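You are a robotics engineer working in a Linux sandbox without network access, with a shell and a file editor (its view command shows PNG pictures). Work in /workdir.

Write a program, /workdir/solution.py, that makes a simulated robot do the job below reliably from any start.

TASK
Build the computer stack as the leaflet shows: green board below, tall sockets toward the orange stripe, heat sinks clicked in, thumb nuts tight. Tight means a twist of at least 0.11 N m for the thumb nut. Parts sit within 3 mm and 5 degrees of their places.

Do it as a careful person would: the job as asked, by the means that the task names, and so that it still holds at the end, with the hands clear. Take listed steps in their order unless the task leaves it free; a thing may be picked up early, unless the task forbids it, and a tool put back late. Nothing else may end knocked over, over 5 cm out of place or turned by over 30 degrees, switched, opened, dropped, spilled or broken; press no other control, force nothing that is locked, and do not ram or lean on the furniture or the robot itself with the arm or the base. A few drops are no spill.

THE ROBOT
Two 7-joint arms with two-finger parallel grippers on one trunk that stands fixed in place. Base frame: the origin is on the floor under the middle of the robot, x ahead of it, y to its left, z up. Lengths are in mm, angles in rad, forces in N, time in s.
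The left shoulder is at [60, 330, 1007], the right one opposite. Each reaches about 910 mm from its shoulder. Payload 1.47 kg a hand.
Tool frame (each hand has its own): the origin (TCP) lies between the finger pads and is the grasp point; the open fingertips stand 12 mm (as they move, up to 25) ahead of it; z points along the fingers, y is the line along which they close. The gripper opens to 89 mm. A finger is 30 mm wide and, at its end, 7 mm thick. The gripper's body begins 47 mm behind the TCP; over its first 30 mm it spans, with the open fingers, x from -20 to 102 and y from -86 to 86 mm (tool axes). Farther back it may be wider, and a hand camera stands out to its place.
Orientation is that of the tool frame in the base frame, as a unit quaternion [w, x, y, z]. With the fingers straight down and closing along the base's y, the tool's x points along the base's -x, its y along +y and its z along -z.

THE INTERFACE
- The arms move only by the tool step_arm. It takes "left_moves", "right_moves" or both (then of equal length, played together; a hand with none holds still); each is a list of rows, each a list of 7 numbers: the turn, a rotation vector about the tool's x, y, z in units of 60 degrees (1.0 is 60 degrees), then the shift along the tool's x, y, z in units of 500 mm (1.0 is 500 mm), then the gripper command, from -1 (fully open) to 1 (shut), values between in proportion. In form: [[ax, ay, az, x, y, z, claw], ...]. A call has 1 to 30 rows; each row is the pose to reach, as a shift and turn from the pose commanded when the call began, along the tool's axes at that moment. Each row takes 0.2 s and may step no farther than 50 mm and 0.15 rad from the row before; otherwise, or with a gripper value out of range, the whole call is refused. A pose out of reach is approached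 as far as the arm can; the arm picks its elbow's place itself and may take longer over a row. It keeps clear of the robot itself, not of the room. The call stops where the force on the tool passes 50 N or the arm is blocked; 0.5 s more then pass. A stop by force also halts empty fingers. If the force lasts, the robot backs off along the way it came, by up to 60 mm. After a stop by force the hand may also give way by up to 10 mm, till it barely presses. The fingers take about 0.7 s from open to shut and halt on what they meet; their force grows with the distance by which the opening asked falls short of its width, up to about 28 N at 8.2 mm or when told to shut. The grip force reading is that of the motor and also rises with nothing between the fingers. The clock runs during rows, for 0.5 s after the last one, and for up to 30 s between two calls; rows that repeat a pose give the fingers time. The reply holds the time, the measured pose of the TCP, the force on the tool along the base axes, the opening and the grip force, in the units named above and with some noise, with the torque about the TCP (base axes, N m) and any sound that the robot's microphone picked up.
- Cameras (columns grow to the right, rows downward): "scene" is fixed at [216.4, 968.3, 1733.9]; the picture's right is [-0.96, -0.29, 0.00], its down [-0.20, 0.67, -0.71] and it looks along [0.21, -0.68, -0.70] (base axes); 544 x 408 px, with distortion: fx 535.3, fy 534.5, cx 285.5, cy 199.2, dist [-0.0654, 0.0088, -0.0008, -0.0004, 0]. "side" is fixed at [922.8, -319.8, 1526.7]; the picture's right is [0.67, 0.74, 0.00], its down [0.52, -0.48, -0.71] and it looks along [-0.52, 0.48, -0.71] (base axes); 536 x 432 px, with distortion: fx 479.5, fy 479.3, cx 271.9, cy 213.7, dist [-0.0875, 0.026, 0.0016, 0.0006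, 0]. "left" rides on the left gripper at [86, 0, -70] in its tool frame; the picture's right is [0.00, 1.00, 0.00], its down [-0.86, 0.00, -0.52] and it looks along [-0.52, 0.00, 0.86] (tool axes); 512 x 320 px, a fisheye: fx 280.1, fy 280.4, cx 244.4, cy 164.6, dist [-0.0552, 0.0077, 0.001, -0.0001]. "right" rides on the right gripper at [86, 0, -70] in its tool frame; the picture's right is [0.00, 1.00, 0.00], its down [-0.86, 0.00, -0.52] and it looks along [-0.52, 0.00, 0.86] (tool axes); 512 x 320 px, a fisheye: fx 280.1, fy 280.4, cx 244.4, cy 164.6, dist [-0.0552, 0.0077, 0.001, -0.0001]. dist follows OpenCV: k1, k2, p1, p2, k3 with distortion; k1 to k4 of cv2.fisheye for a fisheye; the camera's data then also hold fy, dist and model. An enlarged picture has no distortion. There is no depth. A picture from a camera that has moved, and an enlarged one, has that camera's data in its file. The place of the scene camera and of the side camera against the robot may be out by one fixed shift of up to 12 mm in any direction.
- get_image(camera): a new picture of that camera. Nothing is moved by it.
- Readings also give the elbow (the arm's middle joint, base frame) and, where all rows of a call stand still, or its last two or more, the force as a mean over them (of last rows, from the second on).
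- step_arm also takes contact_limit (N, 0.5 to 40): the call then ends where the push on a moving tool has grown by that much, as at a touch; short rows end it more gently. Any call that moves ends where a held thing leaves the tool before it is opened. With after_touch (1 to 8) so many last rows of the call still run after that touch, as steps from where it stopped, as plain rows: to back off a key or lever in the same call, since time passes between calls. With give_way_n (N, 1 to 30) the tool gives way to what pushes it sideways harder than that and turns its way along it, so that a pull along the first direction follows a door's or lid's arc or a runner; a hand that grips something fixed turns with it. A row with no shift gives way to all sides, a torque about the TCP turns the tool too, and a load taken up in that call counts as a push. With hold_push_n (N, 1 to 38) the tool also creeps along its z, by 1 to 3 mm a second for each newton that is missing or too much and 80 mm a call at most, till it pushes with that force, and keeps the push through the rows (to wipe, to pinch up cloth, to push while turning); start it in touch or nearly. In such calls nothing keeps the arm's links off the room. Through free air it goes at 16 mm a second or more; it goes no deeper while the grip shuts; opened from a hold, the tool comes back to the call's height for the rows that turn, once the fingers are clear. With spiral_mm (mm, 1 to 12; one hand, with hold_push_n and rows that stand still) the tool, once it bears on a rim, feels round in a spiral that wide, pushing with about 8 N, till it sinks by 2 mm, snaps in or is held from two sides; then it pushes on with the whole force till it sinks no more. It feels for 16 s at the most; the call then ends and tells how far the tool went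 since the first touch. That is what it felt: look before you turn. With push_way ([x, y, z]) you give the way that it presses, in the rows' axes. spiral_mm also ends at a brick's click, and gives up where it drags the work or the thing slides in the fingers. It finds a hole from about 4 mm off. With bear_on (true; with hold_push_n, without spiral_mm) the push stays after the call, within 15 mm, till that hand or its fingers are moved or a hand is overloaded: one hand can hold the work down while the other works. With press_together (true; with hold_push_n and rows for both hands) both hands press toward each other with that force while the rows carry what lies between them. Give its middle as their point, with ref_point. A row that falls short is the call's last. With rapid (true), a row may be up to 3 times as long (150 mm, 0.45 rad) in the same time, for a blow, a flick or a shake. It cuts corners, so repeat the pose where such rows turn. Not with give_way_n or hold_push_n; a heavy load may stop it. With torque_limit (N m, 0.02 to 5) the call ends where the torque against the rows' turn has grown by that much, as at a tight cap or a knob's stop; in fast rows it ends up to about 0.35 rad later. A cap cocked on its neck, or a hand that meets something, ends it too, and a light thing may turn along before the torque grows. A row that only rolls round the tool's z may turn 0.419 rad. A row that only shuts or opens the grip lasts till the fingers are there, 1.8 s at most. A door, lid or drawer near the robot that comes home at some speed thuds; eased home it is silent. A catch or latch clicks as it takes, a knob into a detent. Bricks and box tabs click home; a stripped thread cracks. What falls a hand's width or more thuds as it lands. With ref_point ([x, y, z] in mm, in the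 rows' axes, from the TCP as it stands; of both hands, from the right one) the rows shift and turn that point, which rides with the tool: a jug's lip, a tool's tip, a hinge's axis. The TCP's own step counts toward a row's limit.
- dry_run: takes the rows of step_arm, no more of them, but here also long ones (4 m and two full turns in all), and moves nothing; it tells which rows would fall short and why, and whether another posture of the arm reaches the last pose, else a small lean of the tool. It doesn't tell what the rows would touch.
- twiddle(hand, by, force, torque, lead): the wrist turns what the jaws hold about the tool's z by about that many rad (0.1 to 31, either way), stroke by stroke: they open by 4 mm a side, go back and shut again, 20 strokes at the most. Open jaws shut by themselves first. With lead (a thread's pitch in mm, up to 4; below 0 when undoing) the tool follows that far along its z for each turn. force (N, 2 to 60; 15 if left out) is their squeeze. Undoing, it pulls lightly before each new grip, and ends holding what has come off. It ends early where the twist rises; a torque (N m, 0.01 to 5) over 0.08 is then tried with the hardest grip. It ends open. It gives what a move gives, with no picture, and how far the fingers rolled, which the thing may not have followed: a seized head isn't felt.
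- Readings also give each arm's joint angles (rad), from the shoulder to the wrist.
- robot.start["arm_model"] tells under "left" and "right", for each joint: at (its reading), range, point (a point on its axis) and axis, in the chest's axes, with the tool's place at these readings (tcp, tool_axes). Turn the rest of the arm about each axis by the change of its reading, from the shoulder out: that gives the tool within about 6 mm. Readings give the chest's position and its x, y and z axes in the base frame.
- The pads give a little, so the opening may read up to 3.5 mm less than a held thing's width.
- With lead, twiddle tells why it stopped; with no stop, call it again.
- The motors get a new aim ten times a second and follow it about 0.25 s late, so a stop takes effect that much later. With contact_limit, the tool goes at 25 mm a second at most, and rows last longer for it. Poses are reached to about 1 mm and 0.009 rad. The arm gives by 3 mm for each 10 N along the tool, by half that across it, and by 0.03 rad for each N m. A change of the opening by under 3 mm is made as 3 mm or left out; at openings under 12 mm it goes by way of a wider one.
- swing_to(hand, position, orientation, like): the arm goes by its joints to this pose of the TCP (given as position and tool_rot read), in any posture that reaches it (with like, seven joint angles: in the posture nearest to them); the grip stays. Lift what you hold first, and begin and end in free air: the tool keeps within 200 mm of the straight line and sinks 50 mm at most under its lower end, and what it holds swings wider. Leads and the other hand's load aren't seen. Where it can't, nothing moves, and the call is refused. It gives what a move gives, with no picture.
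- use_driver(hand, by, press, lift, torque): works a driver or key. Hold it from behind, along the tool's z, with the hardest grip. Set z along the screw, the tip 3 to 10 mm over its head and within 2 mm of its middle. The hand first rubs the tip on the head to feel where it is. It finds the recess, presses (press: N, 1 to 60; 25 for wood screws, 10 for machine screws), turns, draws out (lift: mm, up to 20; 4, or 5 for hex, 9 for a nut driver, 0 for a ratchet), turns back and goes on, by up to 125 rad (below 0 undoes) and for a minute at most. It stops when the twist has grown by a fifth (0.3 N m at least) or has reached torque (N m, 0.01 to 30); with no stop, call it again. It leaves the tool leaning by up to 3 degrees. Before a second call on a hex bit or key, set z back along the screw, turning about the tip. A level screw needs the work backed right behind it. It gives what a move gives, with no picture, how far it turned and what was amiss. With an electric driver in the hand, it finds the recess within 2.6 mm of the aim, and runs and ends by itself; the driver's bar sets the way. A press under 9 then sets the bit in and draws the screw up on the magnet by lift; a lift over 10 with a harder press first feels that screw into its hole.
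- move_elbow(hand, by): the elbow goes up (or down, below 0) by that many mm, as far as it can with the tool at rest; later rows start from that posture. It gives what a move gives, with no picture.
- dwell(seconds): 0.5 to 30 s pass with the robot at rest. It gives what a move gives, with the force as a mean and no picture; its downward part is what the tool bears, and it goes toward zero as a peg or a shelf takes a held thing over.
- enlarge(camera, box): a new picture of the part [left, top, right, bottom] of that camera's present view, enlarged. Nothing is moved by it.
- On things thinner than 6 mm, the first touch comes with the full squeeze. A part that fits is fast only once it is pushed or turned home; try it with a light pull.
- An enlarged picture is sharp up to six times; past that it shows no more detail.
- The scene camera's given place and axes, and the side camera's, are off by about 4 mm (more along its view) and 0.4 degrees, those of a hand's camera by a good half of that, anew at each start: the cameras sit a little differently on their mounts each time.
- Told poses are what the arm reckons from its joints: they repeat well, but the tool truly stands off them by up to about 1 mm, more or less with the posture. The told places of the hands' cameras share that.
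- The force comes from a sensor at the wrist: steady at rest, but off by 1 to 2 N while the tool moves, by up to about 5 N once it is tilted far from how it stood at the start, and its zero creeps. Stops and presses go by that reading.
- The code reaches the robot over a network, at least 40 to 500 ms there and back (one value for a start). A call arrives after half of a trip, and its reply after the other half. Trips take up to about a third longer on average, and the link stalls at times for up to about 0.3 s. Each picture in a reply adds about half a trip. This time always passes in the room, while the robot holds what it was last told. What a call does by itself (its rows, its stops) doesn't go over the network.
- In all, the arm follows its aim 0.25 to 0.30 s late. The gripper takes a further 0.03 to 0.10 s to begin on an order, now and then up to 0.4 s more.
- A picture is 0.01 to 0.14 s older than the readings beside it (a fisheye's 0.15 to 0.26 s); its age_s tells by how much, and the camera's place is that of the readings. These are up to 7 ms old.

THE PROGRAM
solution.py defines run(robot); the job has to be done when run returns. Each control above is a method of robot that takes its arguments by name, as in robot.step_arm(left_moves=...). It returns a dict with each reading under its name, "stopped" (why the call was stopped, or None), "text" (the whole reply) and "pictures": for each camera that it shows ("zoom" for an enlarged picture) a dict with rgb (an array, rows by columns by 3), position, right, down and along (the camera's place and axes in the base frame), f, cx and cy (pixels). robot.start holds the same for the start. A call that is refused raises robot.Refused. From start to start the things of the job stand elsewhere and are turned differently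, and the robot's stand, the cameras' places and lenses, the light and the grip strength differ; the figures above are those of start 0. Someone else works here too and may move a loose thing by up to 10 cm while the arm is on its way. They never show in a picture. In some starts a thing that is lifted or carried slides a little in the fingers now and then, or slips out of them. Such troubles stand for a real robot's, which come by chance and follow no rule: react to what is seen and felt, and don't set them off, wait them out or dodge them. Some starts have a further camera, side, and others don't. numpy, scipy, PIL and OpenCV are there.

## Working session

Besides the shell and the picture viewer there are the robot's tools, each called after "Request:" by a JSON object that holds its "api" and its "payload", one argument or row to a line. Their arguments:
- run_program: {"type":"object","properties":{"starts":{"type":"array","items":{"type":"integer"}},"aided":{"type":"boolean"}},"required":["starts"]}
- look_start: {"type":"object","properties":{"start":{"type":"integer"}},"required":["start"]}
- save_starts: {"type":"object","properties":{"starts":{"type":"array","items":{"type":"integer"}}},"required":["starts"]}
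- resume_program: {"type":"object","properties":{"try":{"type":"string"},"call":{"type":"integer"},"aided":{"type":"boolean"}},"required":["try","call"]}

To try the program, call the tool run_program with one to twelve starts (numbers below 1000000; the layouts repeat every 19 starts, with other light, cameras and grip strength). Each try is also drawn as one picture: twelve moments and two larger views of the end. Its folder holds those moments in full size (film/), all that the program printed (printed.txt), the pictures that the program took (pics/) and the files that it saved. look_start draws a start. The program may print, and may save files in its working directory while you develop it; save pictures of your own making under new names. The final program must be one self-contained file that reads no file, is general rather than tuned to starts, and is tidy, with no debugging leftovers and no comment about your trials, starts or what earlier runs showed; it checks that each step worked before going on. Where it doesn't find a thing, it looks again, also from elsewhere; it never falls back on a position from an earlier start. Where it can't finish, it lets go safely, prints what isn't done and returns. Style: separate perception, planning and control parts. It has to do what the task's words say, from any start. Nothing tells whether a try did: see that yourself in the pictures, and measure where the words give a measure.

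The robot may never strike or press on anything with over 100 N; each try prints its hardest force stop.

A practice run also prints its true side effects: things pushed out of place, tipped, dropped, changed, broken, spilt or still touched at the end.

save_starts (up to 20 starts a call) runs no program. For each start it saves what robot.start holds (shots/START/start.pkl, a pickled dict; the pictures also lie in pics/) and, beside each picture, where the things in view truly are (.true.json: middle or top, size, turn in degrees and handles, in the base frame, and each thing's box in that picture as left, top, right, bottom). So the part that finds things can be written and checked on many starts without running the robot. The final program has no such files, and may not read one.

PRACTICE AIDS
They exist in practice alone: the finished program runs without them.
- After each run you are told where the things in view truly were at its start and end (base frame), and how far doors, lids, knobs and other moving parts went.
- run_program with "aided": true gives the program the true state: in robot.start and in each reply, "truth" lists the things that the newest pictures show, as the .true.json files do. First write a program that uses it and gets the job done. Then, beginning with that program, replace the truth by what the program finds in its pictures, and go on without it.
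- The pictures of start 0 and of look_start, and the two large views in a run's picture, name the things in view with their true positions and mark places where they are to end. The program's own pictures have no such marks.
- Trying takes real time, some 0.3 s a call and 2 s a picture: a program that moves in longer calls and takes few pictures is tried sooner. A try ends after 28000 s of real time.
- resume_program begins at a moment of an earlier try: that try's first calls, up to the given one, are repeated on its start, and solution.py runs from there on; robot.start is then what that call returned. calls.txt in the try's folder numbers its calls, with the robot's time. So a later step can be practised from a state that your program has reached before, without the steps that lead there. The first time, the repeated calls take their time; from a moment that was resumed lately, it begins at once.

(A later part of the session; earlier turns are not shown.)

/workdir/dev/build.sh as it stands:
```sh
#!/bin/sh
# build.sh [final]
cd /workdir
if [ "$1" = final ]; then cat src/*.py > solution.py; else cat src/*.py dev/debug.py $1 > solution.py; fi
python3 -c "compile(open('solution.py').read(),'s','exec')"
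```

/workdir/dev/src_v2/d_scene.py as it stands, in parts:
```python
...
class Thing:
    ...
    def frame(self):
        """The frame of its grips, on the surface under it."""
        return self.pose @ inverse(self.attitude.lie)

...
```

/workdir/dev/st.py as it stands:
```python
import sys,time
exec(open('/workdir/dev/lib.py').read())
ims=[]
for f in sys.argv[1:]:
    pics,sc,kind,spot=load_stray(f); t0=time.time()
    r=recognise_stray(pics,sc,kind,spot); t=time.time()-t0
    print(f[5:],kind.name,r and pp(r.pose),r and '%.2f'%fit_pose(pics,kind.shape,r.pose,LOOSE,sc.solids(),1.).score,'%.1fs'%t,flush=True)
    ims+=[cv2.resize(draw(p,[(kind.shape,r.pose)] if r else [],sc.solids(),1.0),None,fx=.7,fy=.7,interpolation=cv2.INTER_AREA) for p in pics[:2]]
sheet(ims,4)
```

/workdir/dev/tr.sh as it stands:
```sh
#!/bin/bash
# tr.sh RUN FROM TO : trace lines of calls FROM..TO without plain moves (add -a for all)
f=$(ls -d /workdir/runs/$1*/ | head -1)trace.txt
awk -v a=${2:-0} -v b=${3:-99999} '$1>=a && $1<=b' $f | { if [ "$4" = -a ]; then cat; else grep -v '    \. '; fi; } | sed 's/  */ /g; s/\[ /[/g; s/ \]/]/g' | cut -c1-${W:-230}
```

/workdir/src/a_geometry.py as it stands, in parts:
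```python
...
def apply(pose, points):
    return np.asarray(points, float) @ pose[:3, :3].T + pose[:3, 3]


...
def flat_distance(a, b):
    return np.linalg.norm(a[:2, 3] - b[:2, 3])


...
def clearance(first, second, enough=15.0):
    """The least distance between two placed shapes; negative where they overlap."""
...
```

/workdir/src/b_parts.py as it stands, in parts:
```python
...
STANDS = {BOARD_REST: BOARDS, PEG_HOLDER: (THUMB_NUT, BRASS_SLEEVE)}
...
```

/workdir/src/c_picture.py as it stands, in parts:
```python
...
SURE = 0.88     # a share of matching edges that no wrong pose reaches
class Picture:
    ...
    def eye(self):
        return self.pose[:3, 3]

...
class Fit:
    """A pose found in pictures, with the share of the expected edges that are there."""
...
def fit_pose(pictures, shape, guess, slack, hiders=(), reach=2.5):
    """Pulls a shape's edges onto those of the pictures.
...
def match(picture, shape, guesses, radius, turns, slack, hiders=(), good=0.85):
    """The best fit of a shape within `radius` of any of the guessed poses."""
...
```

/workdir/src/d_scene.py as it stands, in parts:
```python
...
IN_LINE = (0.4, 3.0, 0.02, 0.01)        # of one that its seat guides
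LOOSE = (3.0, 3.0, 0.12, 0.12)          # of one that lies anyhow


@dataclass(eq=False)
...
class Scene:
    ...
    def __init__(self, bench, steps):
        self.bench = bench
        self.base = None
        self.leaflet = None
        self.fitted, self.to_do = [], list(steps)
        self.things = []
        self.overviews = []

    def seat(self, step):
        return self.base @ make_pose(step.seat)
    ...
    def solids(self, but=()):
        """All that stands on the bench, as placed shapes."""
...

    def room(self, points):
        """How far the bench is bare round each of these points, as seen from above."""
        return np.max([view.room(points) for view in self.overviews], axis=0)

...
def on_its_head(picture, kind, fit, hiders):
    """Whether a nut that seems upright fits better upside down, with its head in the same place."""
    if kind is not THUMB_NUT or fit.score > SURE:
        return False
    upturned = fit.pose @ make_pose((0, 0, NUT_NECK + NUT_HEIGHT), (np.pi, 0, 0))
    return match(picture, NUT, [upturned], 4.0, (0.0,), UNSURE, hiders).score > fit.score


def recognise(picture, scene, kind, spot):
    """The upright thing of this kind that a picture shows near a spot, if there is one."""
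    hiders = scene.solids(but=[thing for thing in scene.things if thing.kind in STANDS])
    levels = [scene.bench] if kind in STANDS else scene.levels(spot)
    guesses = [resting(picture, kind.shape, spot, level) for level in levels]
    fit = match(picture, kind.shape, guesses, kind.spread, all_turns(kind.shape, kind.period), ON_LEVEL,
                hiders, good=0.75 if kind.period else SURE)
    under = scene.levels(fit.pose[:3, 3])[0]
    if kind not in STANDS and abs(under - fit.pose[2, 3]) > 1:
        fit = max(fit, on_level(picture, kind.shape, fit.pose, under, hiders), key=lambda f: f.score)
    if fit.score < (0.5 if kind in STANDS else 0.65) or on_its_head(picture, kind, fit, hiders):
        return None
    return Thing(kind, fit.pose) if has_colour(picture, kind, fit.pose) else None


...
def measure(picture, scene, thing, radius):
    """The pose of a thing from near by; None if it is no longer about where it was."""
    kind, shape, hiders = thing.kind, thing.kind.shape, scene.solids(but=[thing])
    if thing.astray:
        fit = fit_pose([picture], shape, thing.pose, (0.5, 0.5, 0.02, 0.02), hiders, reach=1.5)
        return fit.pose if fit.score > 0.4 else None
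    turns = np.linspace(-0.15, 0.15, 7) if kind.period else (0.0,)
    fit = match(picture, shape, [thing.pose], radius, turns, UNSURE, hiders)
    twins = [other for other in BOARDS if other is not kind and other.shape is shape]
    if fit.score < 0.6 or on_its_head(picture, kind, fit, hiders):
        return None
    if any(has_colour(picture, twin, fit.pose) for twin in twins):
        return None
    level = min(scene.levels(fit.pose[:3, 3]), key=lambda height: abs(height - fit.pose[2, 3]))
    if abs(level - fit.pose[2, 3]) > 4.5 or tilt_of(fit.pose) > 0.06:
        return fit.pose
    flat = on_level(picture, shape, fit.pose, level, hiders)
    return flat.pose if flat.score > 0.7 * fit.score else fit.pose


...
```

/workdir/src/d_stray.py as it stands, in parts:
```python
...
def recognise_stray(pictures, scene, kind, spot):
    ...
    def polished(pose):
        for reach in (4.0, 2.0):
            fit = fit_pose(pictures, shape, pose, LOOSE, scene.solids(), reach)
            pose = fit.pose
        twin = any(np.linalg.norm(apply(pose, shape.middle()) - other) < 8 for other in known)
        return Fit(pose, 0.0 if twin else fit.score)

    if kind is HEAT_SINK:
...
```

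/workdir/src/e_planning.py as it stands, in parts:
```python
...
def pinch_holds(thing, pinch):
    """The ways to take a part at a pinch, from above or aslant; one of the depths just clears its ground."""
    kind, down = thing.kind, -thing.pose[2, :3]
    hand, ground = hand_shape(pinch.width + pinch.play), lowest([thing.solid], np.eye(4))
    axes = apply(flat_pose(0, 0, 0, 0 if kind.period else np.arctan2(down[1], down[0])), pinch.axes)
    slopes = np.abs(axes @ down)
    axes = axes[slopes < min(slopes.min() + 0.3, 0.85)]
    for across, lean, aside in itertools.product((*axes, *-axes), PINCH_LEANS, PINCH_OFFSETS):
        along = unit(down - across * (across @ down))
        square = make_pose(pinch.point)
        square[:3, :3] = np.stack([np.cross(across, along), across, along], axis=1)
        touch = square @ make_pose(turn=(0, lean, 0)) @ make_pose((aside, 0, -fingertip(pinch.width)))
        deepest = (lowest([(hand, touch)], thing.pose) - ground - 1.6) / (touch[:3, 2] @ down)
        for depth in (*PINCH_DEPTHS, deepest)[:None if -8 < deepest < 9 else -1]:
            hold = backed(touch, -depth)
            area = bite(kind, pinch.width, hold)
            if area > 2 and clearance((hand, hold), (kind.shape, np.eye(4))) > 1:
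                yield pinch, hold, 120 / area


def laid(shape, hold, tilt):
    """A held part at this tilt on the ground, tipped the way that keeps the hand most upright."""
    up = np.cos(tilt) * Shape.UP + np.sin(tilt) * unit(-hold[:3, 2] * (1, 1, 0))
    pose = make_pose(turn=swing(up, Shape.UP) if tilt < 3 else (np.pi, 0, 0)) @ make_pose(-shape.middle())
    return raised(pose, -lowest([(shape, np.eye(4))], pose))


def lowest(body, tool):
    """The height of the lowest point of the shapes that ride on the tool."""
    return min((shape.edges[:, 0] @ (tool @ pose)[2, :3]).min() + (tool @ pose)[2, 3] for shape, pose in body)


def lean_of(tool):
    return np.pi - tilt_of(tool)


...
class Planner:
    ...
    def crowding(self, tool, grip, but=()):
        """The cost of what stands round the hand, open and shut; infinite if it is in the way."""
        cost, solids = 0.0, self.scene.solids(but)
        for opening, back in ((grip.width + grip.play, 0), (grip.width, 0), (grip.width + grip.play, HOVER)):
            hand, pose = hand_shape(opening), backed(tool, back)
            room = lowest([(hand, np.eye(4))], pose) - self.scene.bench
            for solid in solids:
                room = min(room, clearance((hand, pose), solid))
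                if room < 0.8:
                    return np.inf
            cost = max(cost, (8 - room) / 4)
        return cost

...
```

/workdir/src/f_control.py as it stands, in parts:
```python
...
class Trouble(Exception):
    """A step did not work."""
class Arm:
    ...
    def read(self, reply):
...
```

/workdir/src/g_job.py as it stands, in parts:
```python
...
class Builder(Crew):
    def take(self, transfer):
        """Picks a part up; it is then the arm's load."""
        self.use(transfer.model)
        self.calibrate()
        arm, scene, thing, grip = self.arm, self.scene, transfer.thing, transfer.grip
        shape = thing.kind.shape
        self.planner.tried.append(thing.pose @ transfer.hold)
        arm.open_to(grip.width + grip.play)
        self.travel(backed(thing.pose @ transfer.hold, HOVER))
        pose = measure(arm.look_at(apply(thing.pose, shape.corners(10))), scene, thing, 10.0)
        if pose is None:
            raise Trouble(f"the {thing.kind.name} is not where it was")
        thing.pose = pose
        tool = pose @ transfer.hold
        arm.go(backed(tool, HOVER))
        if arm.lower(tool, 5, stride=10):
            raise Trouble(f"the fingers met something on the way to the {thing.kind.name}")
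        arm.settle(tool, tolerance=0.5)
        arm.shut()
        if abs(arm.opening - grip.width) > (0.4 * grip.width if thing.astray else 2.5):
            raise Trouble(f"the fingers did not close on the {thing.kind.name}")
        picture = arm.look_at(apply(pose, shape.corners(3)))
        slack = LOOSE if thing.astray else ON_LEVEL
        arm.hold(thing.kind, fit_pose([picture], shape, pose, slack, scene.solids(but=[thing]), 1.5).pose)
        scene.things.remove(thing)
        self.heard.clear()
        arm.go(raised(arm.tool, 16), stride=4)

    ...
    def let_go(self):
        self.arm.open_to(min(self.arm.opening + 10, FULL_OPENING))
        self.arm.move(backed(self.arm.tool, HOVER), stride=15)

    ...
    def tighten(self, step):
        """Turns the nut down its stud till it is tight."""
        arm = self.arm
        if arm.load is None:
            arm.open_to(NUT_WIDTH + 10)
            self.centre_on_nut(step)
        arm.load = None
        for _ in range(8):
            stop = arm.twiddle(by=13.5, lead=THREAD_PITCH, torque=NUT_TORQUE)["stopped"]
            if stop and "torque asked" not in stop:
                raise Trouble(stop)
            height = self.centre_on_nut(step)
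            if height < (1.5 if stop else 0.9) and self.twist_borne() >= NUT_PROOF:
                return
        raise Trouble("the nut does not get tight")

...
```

View /tmp/m.png

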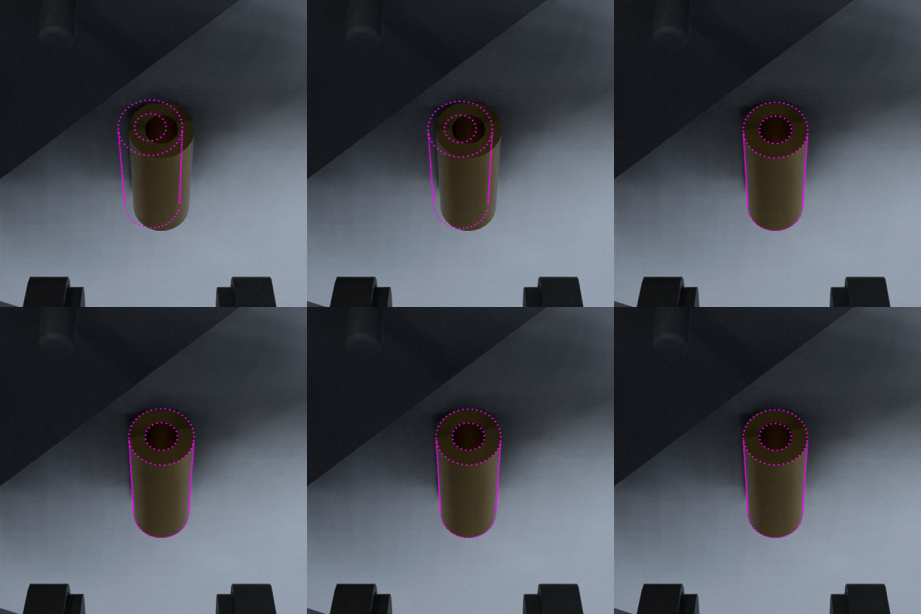

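```bash
cd /workdir; sed -n '/^def clearance/,/^def \|^class /p' src/a_geometry.py; tail -12 src/a_geometry.py
```

```text
def clearance(first, second, enough=15.0):
    """The least distance between two placed shapes; negative where they overlap."""
    least = enough
    for (shape, pose), (other, where) in ((first, second), (second, first)):
        points = apply(inverse(pose) @ where, other.edges[:, 0])
        low, high = shape.bounds()
        near = ((points > low - enough) & (points < high + enough)).all(axis=1)
        if near.any():
            least = min(least, shape.distance(points[near]).min())
    return least


def clearance(first, second, enough=15.0):
    """The least distance between two placed shapes; negative where they overlap."""
    least = enough
    for (shape, pose), (other, where) in ((first, second), (second, first)):
        points = apply(inverse(pose) @ where, other.edges[:, 0])
        low, high = shape.bounds()
        near = ((points > low - enough) & (points < high + enough)).all(axis=1)
        if near.any():
            least = min(least, shape.distance(points[near]).min())
    return least
```

```bash
cd /workdir; cat > dev/sub.py <<'E'
def sub(path, pairs):
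    s=open(path).read()
    for a,b in pairs:
        assert s.count(a)==1,(path,a,s.count(a))
        s=s.replace(a,b)
    open(path,'w').write(s)
E
python3 - <<'E'
exec(open('dev/sub.py').read())
LOW='''def lowest(body, tool):
    """The height of the lowest point of the shapes that ride on the tool."""
    return min((shape.edges[:, 0] @ (tool @ pose)[2, :3]).min() + (tool @ pose)[2, 3] for shape, pose in body)


'''
sub('src/e_planning.py',[(LOW,'')])
s=open('src/a_geometry.py').read()
s+='''def lowest(body, frame=np.eye(4)):
    """The height of the lowest point of shapes that are placed in a frame."""
    return min(apply(frame @ pose, shape.edges[:, 0])[:, 2].min() for shape, pose in body)


'''
open('src/a_geometry.py','w').write(s)
sub('src/e_planning.py',[('lowest([thing.solid], np.eye(4))','lowest([thing.solid])'),
('-lowest([(shape, np.eye(4))], pose))','-lowest([(shape, pose)]))'),
('lowest([(hand, np.eye(4))], pose) - self.scene.bench','lowest([(hand, pose)]) - self.scene.bench')])
sub('src/d_scene.py',[
('''        fit = fit_pose([picture], shape, thing.pose, (0.5, 0.5, 0.02, 0.02), hiders, reach=1.5)
''','''        fit = match(picture, shape, [thing.pose], 5.0, (0.0,), SETTLED, hiders)
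'''),
('''LOOSE = (3.0, 3.0, 0.12, 0.12)          # of one that lies anyhow
''','''LOOSE = (3.0, 3.0, 0.12, 0.12)          # of one that lies anyhow
SETTLED = (0.5, 0.5, 0.02, 0.02)        # of one that has been measured from all sides
'''),
('''        self.things = []
        self.overviews = []
''','''        self.things = []
        self.refuted = []   # poses of finds that a closer look did not bear out
        self.overviews = []
'''),
('''    if fit.score < (0.5 if kind in STANDS else 0.65) or on_its_head(picture, kind, fit, hiders):
        return None
''','''    if fit.score < proof_needed(scene, kind, fit.pose) or on_its_head(picture, kind, fit, hiders):
        return None
'''),
('''def recognise(picture, scene, kind, spot):
''','''def proof_needed(scene, kind, pose):
    """The score that a find must have; a round part that lies may look upright from one side."""
    if kind in STANDS:
        return 0.5
    if any(flat_distance(pose, other) < 12 for other in scene.refuted):
        return SURE
    return 0.65 if kind.period else 0.8


def recognise(picture, scene, kind, spot):
'''),
('''    def room(self, points):
''','''    def bears(self, solid):
        """Whether a placed shape is low enough to rest on something, or touches a known thing."""
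        return lowest([solid]) < self.bench + 40 or any(clearance(solid, s) < 5 for s in self.solids())

    def room(self, points):
''')])
sub('src/d_stray.py',[
('''        return Fit(pose, 0.0 if twin else fit.score)
''','''        return Fit(pose, fit.score if not twin and scene.bears((shape, pose)) else 0.0)
''')])
sub('src/g_job.py',[
('''        if pose is None:
            raise Trouble(f"the {thing.kind.name} is not where it was")
''','''        if pose is None:
            scene.refuted.append(thing.pose)
            raise Trouble(f"the {thing.kind.name} is not where it was")
''')])
E
grep -n "lowest" src/d_stray.py; python3 dev/lint.py; sed -n '/^def apply/,/^def /p' src/a_geometry.py
```

```text
66:        lowest = middles[:, 2] + (turns.as_matrix()[:, 2] @ corners.T).min(axis=1)
67:        return evidence.score(kind, middles, turns) - 3 * np.maximum(scene.bench - 1 - lowest, 0)
unused def run
undefined set()
2337 lines
def apply(pose, points):
    return np.asarray(points, float) @ pose[:3, :3].T + pose[:3, 3]


def turn_of(pose):
```

```bash
cd /workdir; sed -i 's/        lowest = middles\[:, 2\]/        bottom = middles[:, 2]/; s/scene.bench - 1 - lowest, 0/scene.bench - 1 - bottom, 0/' src/d_stray.py; dev/tr.sh 033_start88 660 740 | grep "load in goal\|TOUCH\|< check_load\|twid" | cut -c1-170 | head -50
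```

```text
 679 1451.8 < check_load [2.86 -0.31 45.][-179.12 11.7 0.11]
 684 1462.2 r step 8 {'contact_limit': 6} [546.4 97.1 849.8] F [0.2 0. 0.6] Tz 0.02 w 18.8 q 0.5 0.7 0.4/-1.4 e1195 stopped in row 5 (right hand): TOUCH 
 684 1462.2 load in goal [-0.1 -0.66 9.41][-0.31 -0.25 0.24]
 685 1465.0 load in goal [0.27 -0.97 9.52][-0.36 -0.15 0.13]
 686 1466.6 r step 6 {'contact_limit': 4} [546.2 98.5 849.2] F [0. 0.1 0.5] Tz 0.01 w 19.2 q 0.5 0.7 0.4/-1.4 e1195 stopped in row 4 (right hand): TOUCH 
 687 1466.6 < check_load [2.49 -1.18 44.18][-175.89 11.15 0.09]
 687 1466.6 load in goal [0.54 -0.92 9.69][2.74 0.47 0.16]
 693 1474.2 < check_load [3.07 -1.4 44.14][-175.88 11.05 0.08]
 699 1486.1 r step 7 {'contact_limit': 6} [545.7 94.8 848.7] F [-0.4 -0.4 0.5] Tz 0.01 w 18.8 q 0.5 0.7 0.4/-1.4 e1204 stopped in row 5 (right hand): TOUCH 
 699 1486.1 load in goal [0. 0.68 9.09][0.11 0.08 -0.24]
 700 1489.1 r step 10 {'contact_limit': 7} [546.1 95.2 849.5] F [0.4 0.8 -0.3] Tz -0.02 w 18.8 q 0.5 0.7 0.4/-1.4 e1205 stopped in row 10 (right hand): TOUCH 
 700 1489.1 load in goal [0.05 -0.3 9.89][-0.44 -0.09 -0.19]
 701 1490.4 r step 6 {'contact_limit': 4} [546.1 95.3 849.2] F [0. 0. 0.4] Tz 0.02 w 18.8 q 0.5 0.7 0.4/-1.4 e1204 stopped in row 3 (right hand): TOUCH 
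 702 1490.4 < check_load [2.79 -1.36 44.2][-175.81 11.4 0.11]
 702 1490.4 load in goal [-0.23 -0.26 9.59][-0.16 -0.37 -0.21]
 704 1492.1 < check_load [2.78 -1.73 44.16][-175.82 11.37 0.1]
 708 1501.0 r step 8 {'contact_limit': 6} [544.7 97.1 849.1] F [-0.2 -0.1 0.4] Tz 0.02 w 18.8 q 0.5 0.7 0.4/-1.4 e1204 stopped in row 6 (right hand): TOUCH 
 708 1501.0 load in goal [1.53 -0.4 9.54][-0.03 0.07 -0.08]
 709 1504.0 r step 10 {'contact_limit': 7} [544.7 96.7 849.1] F [0.2 -0.1 0.7] Tz 0.02 w 18.8 q 0.5 0.7 0.4/-1.4 e1204 stopped in row 10 (right hand): TOUCH 
 709 1504.0 load in goal [1.3 -0.07 9.54][-0.03 0.07 -0.08]
 710 1505.5 r step 6 {'contact_limit': 4} [544.3 96.2 849.3] F [-0.2 0. 0.6] Tz 0.02 w 18.8 q 0.5 0.7 0.4/-1.4 e1205 stopped in row 3 (right hand): TOUCH 
 711 1505.5 < check_load [3.22 -1.45 44.09][-175.72 11.35 0.1]
 711 1505.5 load in goal [1.78 0.29 9.74][0.07 0.09 -0.08]
 713 1507.2 < check_load [2.11 -1.31 44.45][-175.86 11.45 0.11]
 718 1517.6 r step 8 {'contact_limit': 6} [546.4 96.1 849.2] F [0. -0.1 0.4] Tz 0.02 w 18.8 q 0.5 0.7 0.4/-1.4 e1204 stopped in row 6 (right hand): TOUCH 
 718 1517.6 load in goal [-1.42 -0.91 9.53][0.05 0.15 0.22]
 719 1520.4 load in goal [-1.57 -0.72 9.44][-0.1 0.22 0.23]
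 720 1522.1 r step 6 {'contact_limit': 4} [546.2 95.6 848.5] F [-0.7 -0.5 0.2] Tz 0.01 w 19.2 q 0.5 0.7 0.4/-1.4 e1204 stopped in row 3 (right hand): TOUCH 
 721 1522.1 < check_load [2.06 -1.49 44.45][-174.5 11.44 0.11]
 721 1522.1 load in goal [-1.48 -0.27 8.81][1.34 0.01 0.27]
 723 1523.8 < check_load [3.47 -1.98 44.09][-174.32 11.53 0.12]
 727 1533.1 r step 8 {'contact_limit': 6} [546.1 96.1 848.7] F [0.1 0. 0.2] Tz 0.01 w 19.2 q 0.5 0.7 0.4/-1.4 e1208 stopped in row 6 (right hand): TOUCH 
 727 1533.1 load in goal [0.18 -1.58 9.11][-0.26 -0.04 -0.3]
 728 1536.0 load in goal [0.12 -1.28 9.01][-0.15 -0.01 -0.31]
 729 1537.3 r step 6 {'contact_limit': 4} [546. 95.8 848.5] F [-0.2 -0.3 0.8] Tz 0.02 w 19.2 q 0.5 0.7 0.4/-1.4 e1208 stopped in row 3 (right hand): TOUCH 
 730 1537.3 < check_load [3.24 -1.74 43.24][-173.83 11.43 0.11]
 730 1537.3 load in goal [0.08 -1.32 9.8][0.39 -0.02 -0.31]
 732 1539.5 < check_load [3.26 -2.18 44.41][-173.88 11.65 0.13]
 737 1550.8 r step 8 {'contact_limit': 6} [544.6 93.7 844.] F [0.3 0. 0.5] Tz 0.02 w 19.2 q 0.4 0.7 0.4/-1.4 e1209 stopped in row 8 (right hand): TOUCH 
 737 1550.8 load in goal [-0.11 1.56 4.14][0.09 -0.06 0.19]
 738 1550.8 < check_load [2.28 -1.85 44.64][-173.99 12.1 0.18]
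 738 1550.8 load in goal [-1.1 1.22 4.14][-0.04 -0.51 0.19]
 739 1570.2 r twid 0 {'by': 13.5, 'lead': 0.8, 'torque': 0.15} [544.4 93.8 849.9] F [0.1 -0.1 -0.3] Tz 0.01 w 28.8 q 0.4 0.7 0.4/-1.6 e1211 it turns too hard, or the stro
```

```bash
cd /workdir; python3 dev/st.py runs/033_start88/stray_564.pkl runs/033_start88/stray_1039.pkl runs/033_start77/stray_*.pkl runs/033_start80/stray_*.pkl | cut -c1-140; grep -h "   stray" runs/033_start77/trace.txt runs/033_start80/trace.txt | cut -c1-140
```

```text
033_start88/stray_564.pkl thumb nut None None 4.3s
033_start88/stray_1039.pkl thumb nut None None 2.4s
033_start77/stray_1048.pkl thumb nut [411.04 -80.07 750.01] [ -90.12  -11.86 -116.41] 0.80 4.3s
033_start77/stray_331.pkl sleeve [532.72 -65.12 753.14] [ -0.17  -0.12 -20.22] 0.95 1.2s
033_start77/stray_516.pkl purple board [497.34  72.17 748.11] [-166.06    0.74 -119.16] 0.62 19.3s
033_start77/stray_577.pkl purple board [497.97  72.02 747.08] [  13.3    -0.09 -119.29] 0.78 24.5s
033_start77/stray_751.pkl thumb nut [ 443.09 -113.16  749.85] [ 89.88  49.29 107.24] 0.89 1.3s
033_start80/stray_157.pkl green board [624.16  78.78 762.96] [164.11   5.68 126.61] 0.81 4.3s
033_start80/stray_496.pkl sleeve [442.59 -82.25 774.77] [ 173.53   46.19 -119.39] 0.85 1.1s
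 331  467.1    stray sleeve [536.3  -18.4  755.62] [532.72 -65.12 753.14][ -0.17  -0.12 -20.22] 1.2s
 516  785.3    stray purple board [529.8   30.8  755.62] [497.34  72.17 748.11][-166.06    0.74 -119.16] 20.1s
 577  920.0    stray purple board [529.8    5.7  755.62] [497.97  72.02 747.08][  13.3    -0.09 -119.29] 25.4s
 751 1211.6    stray thumb nut [ 489.7  -115.5   755.62] [ 443.09 -113.16  749.85][ 89.88  49.29 107.24] 1.3s
1048 2103.0    stray thumb nut [411.8  -76.7  755.62] [411.04 -80.07 750.01][ -90.12  -11.86 -116.41] 4.2s
 157  291.6    stray green board [608.4   18.4  755.02] [624.16  78.78 762.96][164.11   5.68 126.61] 4.4s
 496  869.9    stray sleeve [450.1  -61.2  755.02] [442.59 -82.25 774.77][ 173.53   46.19 -119.39] 1.2s
```

```bash
cd /workdir; python3 - <<'E'
exec(open('dev/sub.py').read())
sub('src/g_job.py',[
('''        """Turns the nut down its stud till it is tight."""
        arm = self.arm
        if arm.load is None:
''','''        """Turns the nut down its stud till it is tight; a leaning hand takes a new grip first."""
        arm = self.arm
        if arm.load and lean_of(arm.tool) > 0.1:
            self.let_go()
        if arm.load is None:
''')])
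E
python3 dev/lint.py; dev/build.sh dev/drops.py; cp -r src snap/src_034
```

```text
unused def run
undefined set()
2339 lines
```

Request:
{"api": "run_program", "payload": {
  "starts": [76,90,78,79,81,82,89,93]
}}

```text
start 76: the program ran to its end; ended at 1795 s after 768 calls; force stops 0; side effects: none; picture: runs/034_start76/film.png
truly, at the start (base frame, mm): stack base middle [432.0, 106.0, 772.0], turned 138.0 degrees; green circuit board middle [387.0, 251.0, 765.0], turned -92.0 degrees; purple circuit board middle [487.0, 248.0, 765.0], turned -92.0 degrees; brass sleeve middle [304.0, -46.0, 763.0], turned -80.0 degrees; brass sleeve middle [347.0, -38.0, 763.0], turned -80.0 degrees; brass sleeve middle [390.0, -31.0, 763.0], turned -80.0 degrees; brass sleeve middle [434.0, -23.0, 763.0], turned -80.0 degrees; heat sink middle [512.0, -11.0, 748.0], turned 131.0 degrees; heat sink middle [638.0, 115.0, 748.0], turned -76.0 degrees; thumb nut middle [311.0, -91.0, 760.0], turned 100.0 degrees; thumb nut middle [355.0, -84.0, 760.0], turned 100.0 degrees; thumb nut middle [398.0, -76.0, 760.0], turned 100.0 degrees; thumb nut middle [442.0, -69.0, 760.0], turned 100.0 degrees; board rest middle [437.0, 250.0, 748.0], turned -92.0 degrees; peg holder middle [373.0, -57.0, 748.0], turned -80.0 degrees; folded orange t-shirt middle [395.0, 445.0, 771.0], turned -89.0 degrees
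truly, at the end (base frame, mm): stack base middle [432.0, 106.0, 772.0], turned 138.0 degrees; green circuit board middle [432.0, 105.0, 770.0], turned 138.0 degrees; purple circuit board middle [432.0, 105.0, 801.0], turned 138.0 degrees; brass sleeve middle [477.0, 98.0, 779.0], turned -63.0 degrees; brass sleeve middle [387.0, 114.0, 779.0], turned -62.0 degrees; brass sleeve middle [446.0, 62.0, 778.0], turned -63.0 degrees; brass sleeve middle [419.0, 149.0, 779.0], turned -62.0 degrees; heat sink middle [433.0, 105.0, 773.0], turned 138.0 degrees; heat sink middle [433.0, 105.0, 805.0], turned -132.0 degrees; thumb nut middle [445.0, 62.0, 807.0], turned 38.0 degrees; thumb nut middle [477.0, 97.0, 807.0], turned 75.0 degrees; thumb nut middle [419.0, 150.0, 807.0], turned 165.0 degrees; thumb nut middle [387.0, 114.0, 807.0], turned 136.0 degrees; folded orange t-shirt middle [395.0, 445.0, 771.0], turned -89.0 degrees; folded orange t-shirt middle [405.0, 450.0, 750.0], turned -91.0 degrees; board rest middle [437.0, 250.0, 748.0], turned -92.0 degrees
green board: DEV lift 0
sleeve 2: DEV lift 0
upper heat sink: DEV way 1
upper heat sink: the heat sink is not where it was
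thumb nut 1: DEV way 3
thumb nut 3 DEV base belief moved [ 68.92 -64.1 ]
elbow 1184.1 0.873

start 90: the program ran to its end; ended at 2412 s after 1318 calls; force stops 0; side effects: none; picture: runs/034_start90/film.png
truly, at the start (base frame, mm): stack base middle [374.0, 101.0, 772.0], turned 35.0 degrees; green circuit board middle [338.0, 245.0, 765.0], turned -81.0 degrees; purple circuit board middle [437.0, 261.0, 765.0], turned -81.0 degrees; brass sleeve middle [313.0, -26.0, 763.0], turned -99.0 degrees; brass sleeve middle [356.0, -32.0, 763.0], turned -99.0 degrees; brass sleeve middle [400.0, -39.0, 763.0], turned -99.0 degrees; brass sleeve middle [443.0, -45.0, 763.0], turned -99.0 degrees; heat sink middle [513.0, 42.0, 748.0], turned 101.0 degrees; heat sink middle [570.0, 75.0, 748.0], turned -162.0 degrees; thumb nut middle [306.0, -71.0, 760.0], turned 81.0 degrees; thumb nut middle [349.0, -78.0, 760.0], turned 81.0 degrees; thumb nut middle [393.0, -84.0, 760.0], turned 81.0 degrees; thumb nut middle [436.0, -91.0, 760.0], turned 81.0 degrees; board rest middle [387.0, 254.0, 748.0], turned -81.0 degrees; peg holder middle [374.0, -58.0, 748.0], turned -99.0 degrees; folded orange t-shirt middle [395.0, 445.0, 771.0], turned -89.0 degrees
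truly, at the end (base frame, mm): stack base middle [374.0, 103.0, 772.0], turned 33.0 degrees; green circuit board middle [375.0, 103.0, 770.0], turned 33.0 degrees; purple circuit board middle [375.0, 103.0, 801.0], turned 34.0 degrees; brass sleeve middle [394.0, 144.0, 779.0], turned -65.0 degrees; brass sleeve middle [420.0, 104.0, 779.0], turned -51.0 degrees; brass sleeve middle [329.0, 102.0, 779.0], turned -88.0 degrees; brass sleeve middle [355.0, 62.0, 779.0], turned -96.0 degrees; heat sink middle [375.0, 103.0, 805.0], turned 124.0 degrees; heat sink middle [375.0, 103.0, 773.0], turned -147.0 degrees; thumb nut middle [355.0, 62.0, 807.0], turned 115.0 degrees; thumb nut middle [420.0, 104.0, 807.0], turned 93.0 degrees; thumb nut middle [328.0, 102.0, 807.0], turned 89.0 degrees; thumb nut middle [394.0, 144.0, 807.0], turned 78.0 degrees; folded orange t-shirt middle [395.0, 445.0, 771.0], turned -89.0 degrees; folded orange t-shirt middle [405.0, 450.0, 750.0], turned -91.0 degrees; board rest middle [387.0, 254.0, 748.0], turned -81.0 degrees
green board: DEV way 5
lower heat sink: DEV way 0
sleeve 2 DEV base belief moved [32.9   1.03]
sleeve 2: stopped in row 4 (left hand): the held thing left the tool; the commanded pose is now the measured one
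sleeve 3: DEV lift 2
sleeve 4: the fingers met something on the way to the sleeve
sleeve 4: stopped in row 4 (right hand): the held thing left the tool; the commanded pose is now the measured one
sleeve 4: stopped in row 6 (right hand): the held thing left the tool; the commanded pose is now the measured one
thumb nut 3: DEV way 2
elbow 1124.0 2.571

start 78: the program ran to its end; ended at 2205 s after 1109 calls; force stops 0; side effects: none; picture: runs/034_start78/film.png
truly, at the start (base frame, mm): stack base middle [456.0, 59.0, 772.0], turned -21.0 degrees; green circuit board middle [329.0, 207.0, 765.0], turned -88.0 degrees; purple circuit board middle [429.0, 210.0, 765.0], turned -88.0 degrees; brass sleeve middle [284.0, -91.0, 763.0], turned -91.0 degrees; brass sleeve middle [328.0, -92.0, 763.0], turned -91.0 degrees; brass sleeve middle [372.0, -93.0, 763.0], turned -91.0 degrees; brass sleeve middle [416.0, -94.0, 763.0], turned -91.0 degrees; heat sink middle [526.0, -97.0, 748.0], turned -88.0 degrees; heat sink middle [525.0, -147.0, 748.0], turned -136.0 degrees; thumb nut middle [283.0, -137.0, 760.0], turned 89.0 degrees; thumb nut middle [327.0, -138.0, 760.0], turned 89.0 degrees; thumb nut middle [371.0, -139.0, 760.0], turned 89.0 degrees; thumb nut middle [415.0, -140.0, 760.0], turned 89.0 degrees; board rest middle [379.0, 209.0, 748.0], turned -88.0 degrees; peg holder middle [350.0, -116.0, 748.0], turned -91.0 degrees; stack leaflet middle [739.0, 132.0, 873.0], turned -97.0 degrees
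truly, at the end (base frame, mm): stack base middle [457.0, 57.0, 772.0], turned -22.0 degrees; green circuit board middle [458.0, 58.0, 770.0], turned -22.0 degrees; purple circuit board middle [458.0, 57.0, 801.0], turned -21.0 degrees; brass sleeve middle [484.0, 21.0, 779.0], turned -120.0 degrees; brass sleeve middle [412.0, 49.0, 778.0], turned -75.0 degrees; brass sleeve middle [430.0, 94.0, 779.0], turned -74.0 degrees; brass sleeve middle [502.0, 65.0, 779.0], turned -72.0 degrees; heat sink middle [458.0, 58.0, 773.0], turned -22.0 degrees; heat sink middle [457.0, 57.0, 805.0], turned -111.0 degrees; thumb nut middle [484.0, 20.0, 807.0], turned -28.0 degrees; thumb nut middle [430.0, 94.0, 807.0], turned 40.0 degrees; thumb nut middle [502.0, 65.0, 807.0], turned 82.0 degrees; thumb nut middle [412.0, 50.0, 807.0], turned 24.0 degrees; folded orange t-shirt middle [345.0, 395.0, 771.0], turned -89.0 degrees; folded orange t-shirt middle [355.0, 399.0, 750.0], turned -91.0 degrees; orange t-shirt middle [327.0, 686.0, 766.0], its own corners (two of the hem, then the upper outer ends) [[310.0, 694.0, 741.0], [344.0, 636.0, 741.0], [366.0, 599.0, 745.0], [261.0, 759.0, 741.0]], the middle of its top edge [328.0, 571.0, 741.0], 24% lying open
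green board: DEV way 0
lower heat sink: DEV lift 2
sleeve 4: DEV way 6
purple board DEV base belief moved [-43.76  33.  ]
thumb nut 2: DEV way 2
thumb nut 4: the fingers did not close on the thumb nut
elbow 1006.0 2.829

start 79: the program ran to its end; ended at 1971 s after 979 calls; force stops 0; side effects: none; picture: runs/034_start79/film.png
truly, at the start (base frame, mm): stack base middle [435.0, 145.0, 772.0], turned -86.0 degrees; green circuit board middle [351.0, 273.0, 765.0], turned -83.0 degrees; purple circuit board middle [450.0, 285.0, 765.0], turned -83.0 degrees; brass sleeve middle [445.0, 0.0, 763.0], turned -84.0 degrees; brass sleeve middle [489.0, 5.0, 763.0], turned -84.0 degrees; brass sleeve middle [533.0, 9.0, 763.0], turned -84.0 degrees; brass sleeve middle [577.0, 14.0, 763.0], turned -84.0 degrees; heat sink middle [337.0, 63.0, 748.0], turned 131.0 degrees; heat sink middle [547.0, 90.0, 748.0], turned 127.0 degrees; thumb nut middle [450.0, -46.0, 760.0], turned 96.0 degrees; thumb nut middle [494.0, -41.0, 760.0], turned 96.0 degrees; thumb nut middle [538.0, -36.0, 760.0], turned 96.0 degrees; thumb nut middle [582.0, -31.0, 760.0], turned 96.0 degrees; board rest middle [400.0, 280.0, 748.0], turned -83.0 degrees; peg holder middle [513.0, -16.0, 748.0], turned -84.0 degrees; folded orange t-shirt middle [445.0, 495.0, 771.0], turned -89.0 degrees
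truly, at the end (base frame, mm): stack base middle [434.0, 145.0, 772.0], turned -88.0 degrees; green circuit board middle [434.0, 144.0, 770.0], turned -88.0 degrees; purple circuit board middle [434.0, 144.0, 801.0], turned -88.0 degrees; brass sleeve middle [409.0, 184.0, 779.0], turned -7.0 degrees; brass sleeve middle [457.0, 185.0, 778.0], turned -82.0 degrees; brass sleeve middle [411.0, 105.0, 779.0], turned -11.0 degrees; brass sleeve middle [459.0, 107.0, 778.0], turned -80.0 degrees; heat sink middle [434.0, 145.0, 805.0], turned -178.0 degrees; heat sink middle [434.0, 145.0, 773.0], turned 92.0 degrees; thumb nut middle [411.0, 105.0, 807.0], turned 103.0 degrees; thumb nut middle [456.0, 185.0, 807.0], turned 67.0 degrees; thumb nut middle [408.0, 183.0, 807.0], turned 5.0 degrees; thumb nut middle [459.0, 107.0, 807.0], turned 93.0 degrees; folded orange t-shirt middle [445.0, 495.0, 771.0], turned -89.0 degrees; folded orange t-shirt middle [455.0, 500.0, 750.0], turned -91.0 degrees; board rest middle [400.0, 280.0, 748.0], turned -83.0 degrees
lower heat sink: DEV way 1
sleeve 2: DEV lift 2
purple board: DEV way 4
thumb nut 3: DEV lift 0
thumb nut 4 DEV base belief moved [-22.97 -76.36]
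elbow 1144.8 1.028

start 81: the program ran to its end; ended at 2412 s after 1217 calls; force stops 0; side effects: none; picture: runs/034_start81/film.png
truly, at the start (base frame, mm): stack base middle [427.0, 32.0, 772.0], turned 26.0 degrees; green circuit board middle [346.0, 215.0, 765.0], turned -107.0 degrees; purple circuit board middle [441.0, 186.0, 765.0], turned -107.0 degrees; brass sleeve middle [348.0, -99.0, 763.0], turned -80.0 degrees; brass sleeve middle [392.0, -91.0, 763.0], turned -80.0 degrees; brass sleeve middle [435.0, -83.0, 763.0], turned -80.0 degrees; brass sleeve middle [478.0, -76.0, 763.0], turned -80.0 degrees; heat sink middle [293.0, 32.0, 748.0], turned 20.0 degrees; heat sink middle [544.0, 77.0, 748.0], turned 142.0 degrees; thumb nut middle [356.0, -144.0, 760.0], turned 100.0 degrees; thumb nut middle [400.0, -136.0, 760.0], turned 100.0 degrees; thumb nut middle [443.0, -129.0, 760.0], turned 100.0 degrees; thumb nut middle [486.0, -121.0, 760.0], turned 100.0 degrees; board rest middle [394.0, 201.0, 748.0], turned -107.0 degrees; peg holder middle [417.0, -110.0, 748.0], turned -80.0 degrees; folded orange t-shirt middle [345.0, 395.0, 771.0], turned -89.0 degrees
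truly, at the end (base frame, mm): stack base middle [426.0, 32.0, 772.0], turned 26.0 degrees; green circuit board middle [427.0, 31.0, 770.0], turned 26.0 degrees; purple circuit board middle [426.0, 31.0, 801.0], turned 26.0 degrees; brass sleeve middle [471.0, 27.0, 779.0], turned -57.0 degrees; brass sleeve middle [451.0, 70.0, 779.0], turned -55.0 degrees; brass sleeve middle [401.0, -7.0, 779.0], turned -85.0 degrees; brass sleeve middle [381.0, 36.0, 778.0], turned -85.0 degrees; heat sink middle [426.0, 31.0, 805.0], turned 26.0 degrees; heat sink middle [426.0, 31.0, 773.0], turned -154.0 degrees; thumb nut middle [381.0, 36.0, 807.0], turned 50.0 degrees; thumb nut middle [472.0, 27.0, 807.0], turned 162.0 degrees; thumb nut middle [401.0, -7.0, 807.0], turned 120.0 degrees; thumb nut middle [451.0, 70.0, 807.0], turned 31.0 degrees; folded orange t-shirt middle [345.0, 395.0, 771.0], turned -89.0 degrees; folded orange t-shirt middle [355.0, 399.0, 750.0], turned -91.0 degrees; orange t-shirt middle [327.0, 686.0, 766.0], its own corners (two of the hem, then the upper outer ends) [[310.0, 694.0, 741.0], [344.0, 636.0, 741.0], [366.0, 599.0, 745.0], [261.0, 759.0, 741.0]], the middle of its top edge [328.0, 571.0, 741.0], 24% lying open
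green board: DEV way 13
green board: stopped in row 11 (right hand): the held thing left the tool; the commanded pose is now the measured one
green board: the arm does not get there
green board: stopped in row 14 (left hand): the held thing left the tool; the commanded pose is now the measured one
lower heat sink: DEV way 3
sleeve 1: DEV lift 2
sleeve 4: the arm does not get there
thumb nut 1 DEV base belief moved [25.1  58.74]
thumb nut 2: DEV way 1
elbow 1121.0 2.171

start 82: the program ran to its end; ended at 2254 s after 1015 calls; force stops 0; side effects: none; picture: runs/034_start82/film.png
truly, at the start (base frame, mm): stack base middle [327.0, 29.0, 772.0], turned -158.0 degrees; green circuit board middle [350.0, 220.0, 765.0], turned -90.0 degrees; purple circuit board middle [450.0, 221.0, 765.0], turned -90.0 degrees; brass sleeve middle [467.0, 41.0, 763.0], turned -111.0 degrees; brass sleeve middle [508.0, 26.0, 763.0], turned -111.0 degrees; brass sleeve middle [549.0, 10.0, 763.0], turned -111.0 degrees; brass sleeve middle [590.0, -6.0, 763.0], turned -111.0 degrees; heat sink middle [473.0, -128.0, 748.0], turned 68.0 degrees; heat sink middle [541.0, 215.0, 748.0], turned 65.0 degrees; thumb nut middle [450.0, -1.0, 760.0], turned 69.0 degrees; thumb nut middle [492.0, -17.0, 760.0], turned 69.0 degrees; thumb nut middle [533.0, -33.0, 760.0], turned 69.0 degrees; thumb nut middle [574.0, -49.0, 760.0], turned 69.0 degrees; board rest middle [400.0, 221.0, 748.0], turned -90.0 degrees; peg holder middle [520.0, -4.0, 748.0], turned -111.0 degrees; folded orange t-shirt middle [395.0, 395.0, 771.0], turned -89.0 degrees
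truly, at the end (base frame, mm): stack base middle [327.0, 29.0, 772.0], turned -157.0 degrees; green circuit board middle [328.0, 28.0, 770.0], turned -157.0 degrees; purple circuit board middle [328.0, 29.0, 801.0], turned -157.0 degrees; brass sleeve middle [281.0, 36.0, 779.0], turned -91.0 degrees; brass sleeve middle [372.0, 22.0, 779.0], turned -117.0 degrees; brass sleeve middle [300.0, -9.0, 779.0], turned -146.0 degrees; brass sleeve middle [354.0, 66.0, 778.0], turned -146.0 degrees; heat sink middle [328.0, 29.0, 805.0], turned 113.0 degrees; heat sink middle [328.0, 28.0, 773.0], turned 23.0 degrees; thumb nut middle [372.0, 22.0, 807.0], turned 60.0 degrees; thumb nut middle [282.0, 36.0, 807.0], turned -161.0 degrees; thumb nut middle [354.0, 66.0, 807.0], turned 24.0 degrees; thumb nut middle [301.0, -8.0, 807.0], turned 91.0 degrees; folded orange t-shirt middle [395.0, 395.0, 771.0], turned -89.0 degrees; folded orange t-shirt middle [405.0, 400.0, 750.0], turned -91.0 degrees; orange t-shirt middle [377.0, 686.0, 766.0], its own corners (two of the hem, then the upper outer ends) [[360.0, 694.0, 741.0], [394.0, 636.0, 741.0], [416.0, 599.0, 745.0], [311.0, 759.0, 741.0]], the middle of its top edge [378.0, 571.0, 741.0], 24% lying open
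getting ready: the views of the base do not agree
lower heat sink DEV base belief moved [-65.58  63.72]
lower heat sink: DEV lift 0
sleeve 2: stopped in row 4 (left hand): the held thing left the tool; the commanded pose is now the measured one
purple board: DEV way 4
thumb nut 4: DEV lift 1
elbow 1145.9 1.072

start 89: the program ran to its end; ended at 2042 s after 995 calls; force stops 0; side effects: none; picture: runs/034_start89/film.png
truly, at the start (base frame, mm): stack base middle [430.0, 59.0, 772.0], turned -134.0 degrees; green circuit board middle [409.0, 210.0, 765.0], turned -96.0 degrees; purple circuit board middle [509.0, 200.0, 765.0], turned -96.0 degrees; brass sleeve middle [401.0, -64.0, 763.0], turned -93.0 degrees; brass sleeve middle [445.0, -66.0, 763.0], turned -93.0 degrees; brass sleeve middle [489.0, -68.0, 763.0], turned -93.0 degrees; brass sleeve middle [533.0, -70.0, 763.0], turned -93.0 degrees; heat sink middle [613.0, 102.0, 748.0], turned 37.0 degrees; heat sink middle [626.0, -160.0, 748.0], turned 65.0 degrees; thumb nut middle [399.0, -110.0, 760.0], turned 87.0 degrees; thumb nut middle [443.0, -112.0, 760.0], turned 87.0 degrees; thumb nut middle [487.0, -114.0, 760.0], turned 87.0 degrees; thumb nut middle [531.0, -116.0, 760.0], turned 87.0 degrees; board rest middle [459.0, 205.0, 748.0], turned -96.0 degrees; folded orange t-shirt middle [445.0, 395.0, 771.0], turned -89.0 degrees; folded orange t-shirt middle [455.0, 400.0, 750.0], turned -91.0 degrees
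truly, at the end (base frame, mm): stack base middle [430.0, 58.0, 772.0], turned -134.0 degrees; green circuit board middle [430.0, 56.0, 770.0], turned -134.0 degrees; purple circuit board middle [430.0, 57.0, 801.0], turned -134.0 degrees; brass sleeve middle [420.0, 12.0, 779.0], turned -69.0 degrees; brass sleeve middle [474.0, 68.0, 779.0], turned -70.0 degrees; brass sleeve middle [386.0, 46.0, 779.0], turned -157.0 degrees; brass sleeve middle [440.0, 102.0, 778.0], turned -78.0 degrees; heat sink middle [430.0, 57.0, 773.0], turned -44.0 degrees; heat sink middle [431.0, 58.0, 805.0], turned 136.0 degrees; thumb nut middle [440.0, 102.0, 807.0], turned 26.0 degrees; thumb nut middle [420.0, 13.0, 807.0], turned 82.0 degrees; thumb nut middle [385.0, 46.0, 807.0], turned 55.0 degrees; thumb nut middle [474.0, 69.0, 807.0], turned 73.0 degrees; folded orange t-shirt middle [445.0, 395.0, 771.0], turned -89.0 degrees; folded orange t-shirt middle [455.0, 400.0, 750.0], turned -91.0 degrees; orange t-shirt middle [427.0, 686.0, 766.0], its own corners (two of the hem, then the upper outer ends) [[410.0, 694.0, 741.0], [444.0, 636.0, 741.0], [466.0, 599.0, 745.0], [361.0, 759.0, 741.0]], the middle of its top edge [428.0, 571.0, 741.0], 24% lying open
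green board: DEV lift 2
lower heat sink: the heat sink is not where it was
lower heat sink DEV base belief moved [72.2  55.62]
lower heat sink: DEV way 0
sleeve 3: DEV way 5
thumb nut 3: DEV lift 1
elbow 1103.9 1.283

start 93: the program ran to its end; ended at 3504 s after 2013 calls; force stops 0; side effects: none; picture: runs/034_start93/film.png
truly, at the start (base frame, mm): stack base middle [437.0, 42.0, 772.0], turned 74.0 degrees; green circuit board middle [366.0, 205.0, 765.0], turned -92.0 degrees; purple circuit board middle [466.0, 201.0, 765.0], turned -92.0 degrees; brass sleeve middle [421.0, -82.0, 763.0], turned -89.0 degrees; brass sleeve middle [465.0, -81.0, 763.0], turned -89.0 degrees; brass sleeve middle [509.0, -81.0, 763.0], turned -89.0 degrees; brass sleeve middle [553.0, -80.0, 763.0], turned -89.0 degrees; heat sink middle [614.0, -97.0, 748.0], turned -128.0 degrees; heat sink middle [600.0, -18.0, 748.0], turned -118.0 degrees; thumb nut middle [421.0, -128.0, 760.0], turned 91.0 degrees; thumb nut middle [465.0, -127.0, 760.0], turned 91.0 degrees; thumb nut middle [509.0, -127.0, 760.0], turned 91.0 degrees; thumb nut middle [553.0, -126.0, 760.0], turned 91.0 degrees; board rest middle [416.0, 204.0, 748.0], turned -92.0 degrees; peg holder middle [487.0, -104.0, 748.0], turned -89.0 degrees; folded orange t-shirt middle [445.0, 395.0, 771.0], turned -89.0 degrees
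truly, at the end (base frame, mm): stack base middle [436.0, 40.0, 772.0], turned 74.0 degrees; green circuit board middle [437.0, 41.0, 770.0], turned 74.0 degrees; purple circuit board middle [436.0, 40.0, 801.0], turned 75.0 degrees; brass sleeve middle [423.0, 84.0, 779.0], turned -72.0 degrees; brass sleeve middle [402.0, 9.0, 779.0], turned -72.0 degrees; brass sleeve middle [449.0, -4.0, 779.0], turned -67.0 degrees; brass sleeve middle [470.0, 71.0, 779.0], turned -32.0 degrees; heat sink middle [436.0, 40.0, 805.0], turned -15.0 degrees; heat sink middle [436.0, 40.0, 773.0], turned 164.0 degrees; thumb nut middle [448.0, -4.0, 807.0], turned 32.0 degrees; thumb nut middle [402.0, 9.0, 807.0], turned 44.0 degrees; thumb nut middle [423.0, 84.0, 807.0], turned 54.0 degrees; thumb nut middle [469.0, 71.0, 807.0], turned 58.0 degrees; folded orange t-shirt middle [445.0, 395.0, 771.0], turned -89.0 degrees; folded orange t-shirt middle [455.0, 400.0, 750.0], turned -91.0 degrees; orange t-shirt middle [427.0, 686.0, 766.0], its own corners (two of the hem, then the upper outer ends) [[410.0, 694.0, 741.0], [444.0, 636.0, 741.0], [466.0, 599.0, 745.0], [361.0, 759.0, 741.0]], the middle of its top edge [428.0, 571.0, 741.0], 24% lying open
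green board: the green board is not where it was
green board: the green board is not where it was
green board: DEV way 10
sleeve 2 DEV base belief moved [-49.37 -36.35]
sleeve 2: DEV way 3
sleeve 4: stopped in row 4 (right hand): the held thing left the tool; the commanded pose is now the measured one
purple board: the part is no longer where it was in the fingers
purple board: stopped in row 3 (right hand): the held thing left the tool; the commanded pose is now the measured one
upper heat sink: DEV way 2
upper heat sink: stopped in row 4 (right hand): the held thing left the tool; the commanded pose is now the measured one
thumb nut 2: the nut is not on its stud
thumb nut 2: the nut is not on its stud
thumb nut 4: DEV way 5
elbow 1043.9 1.426
```

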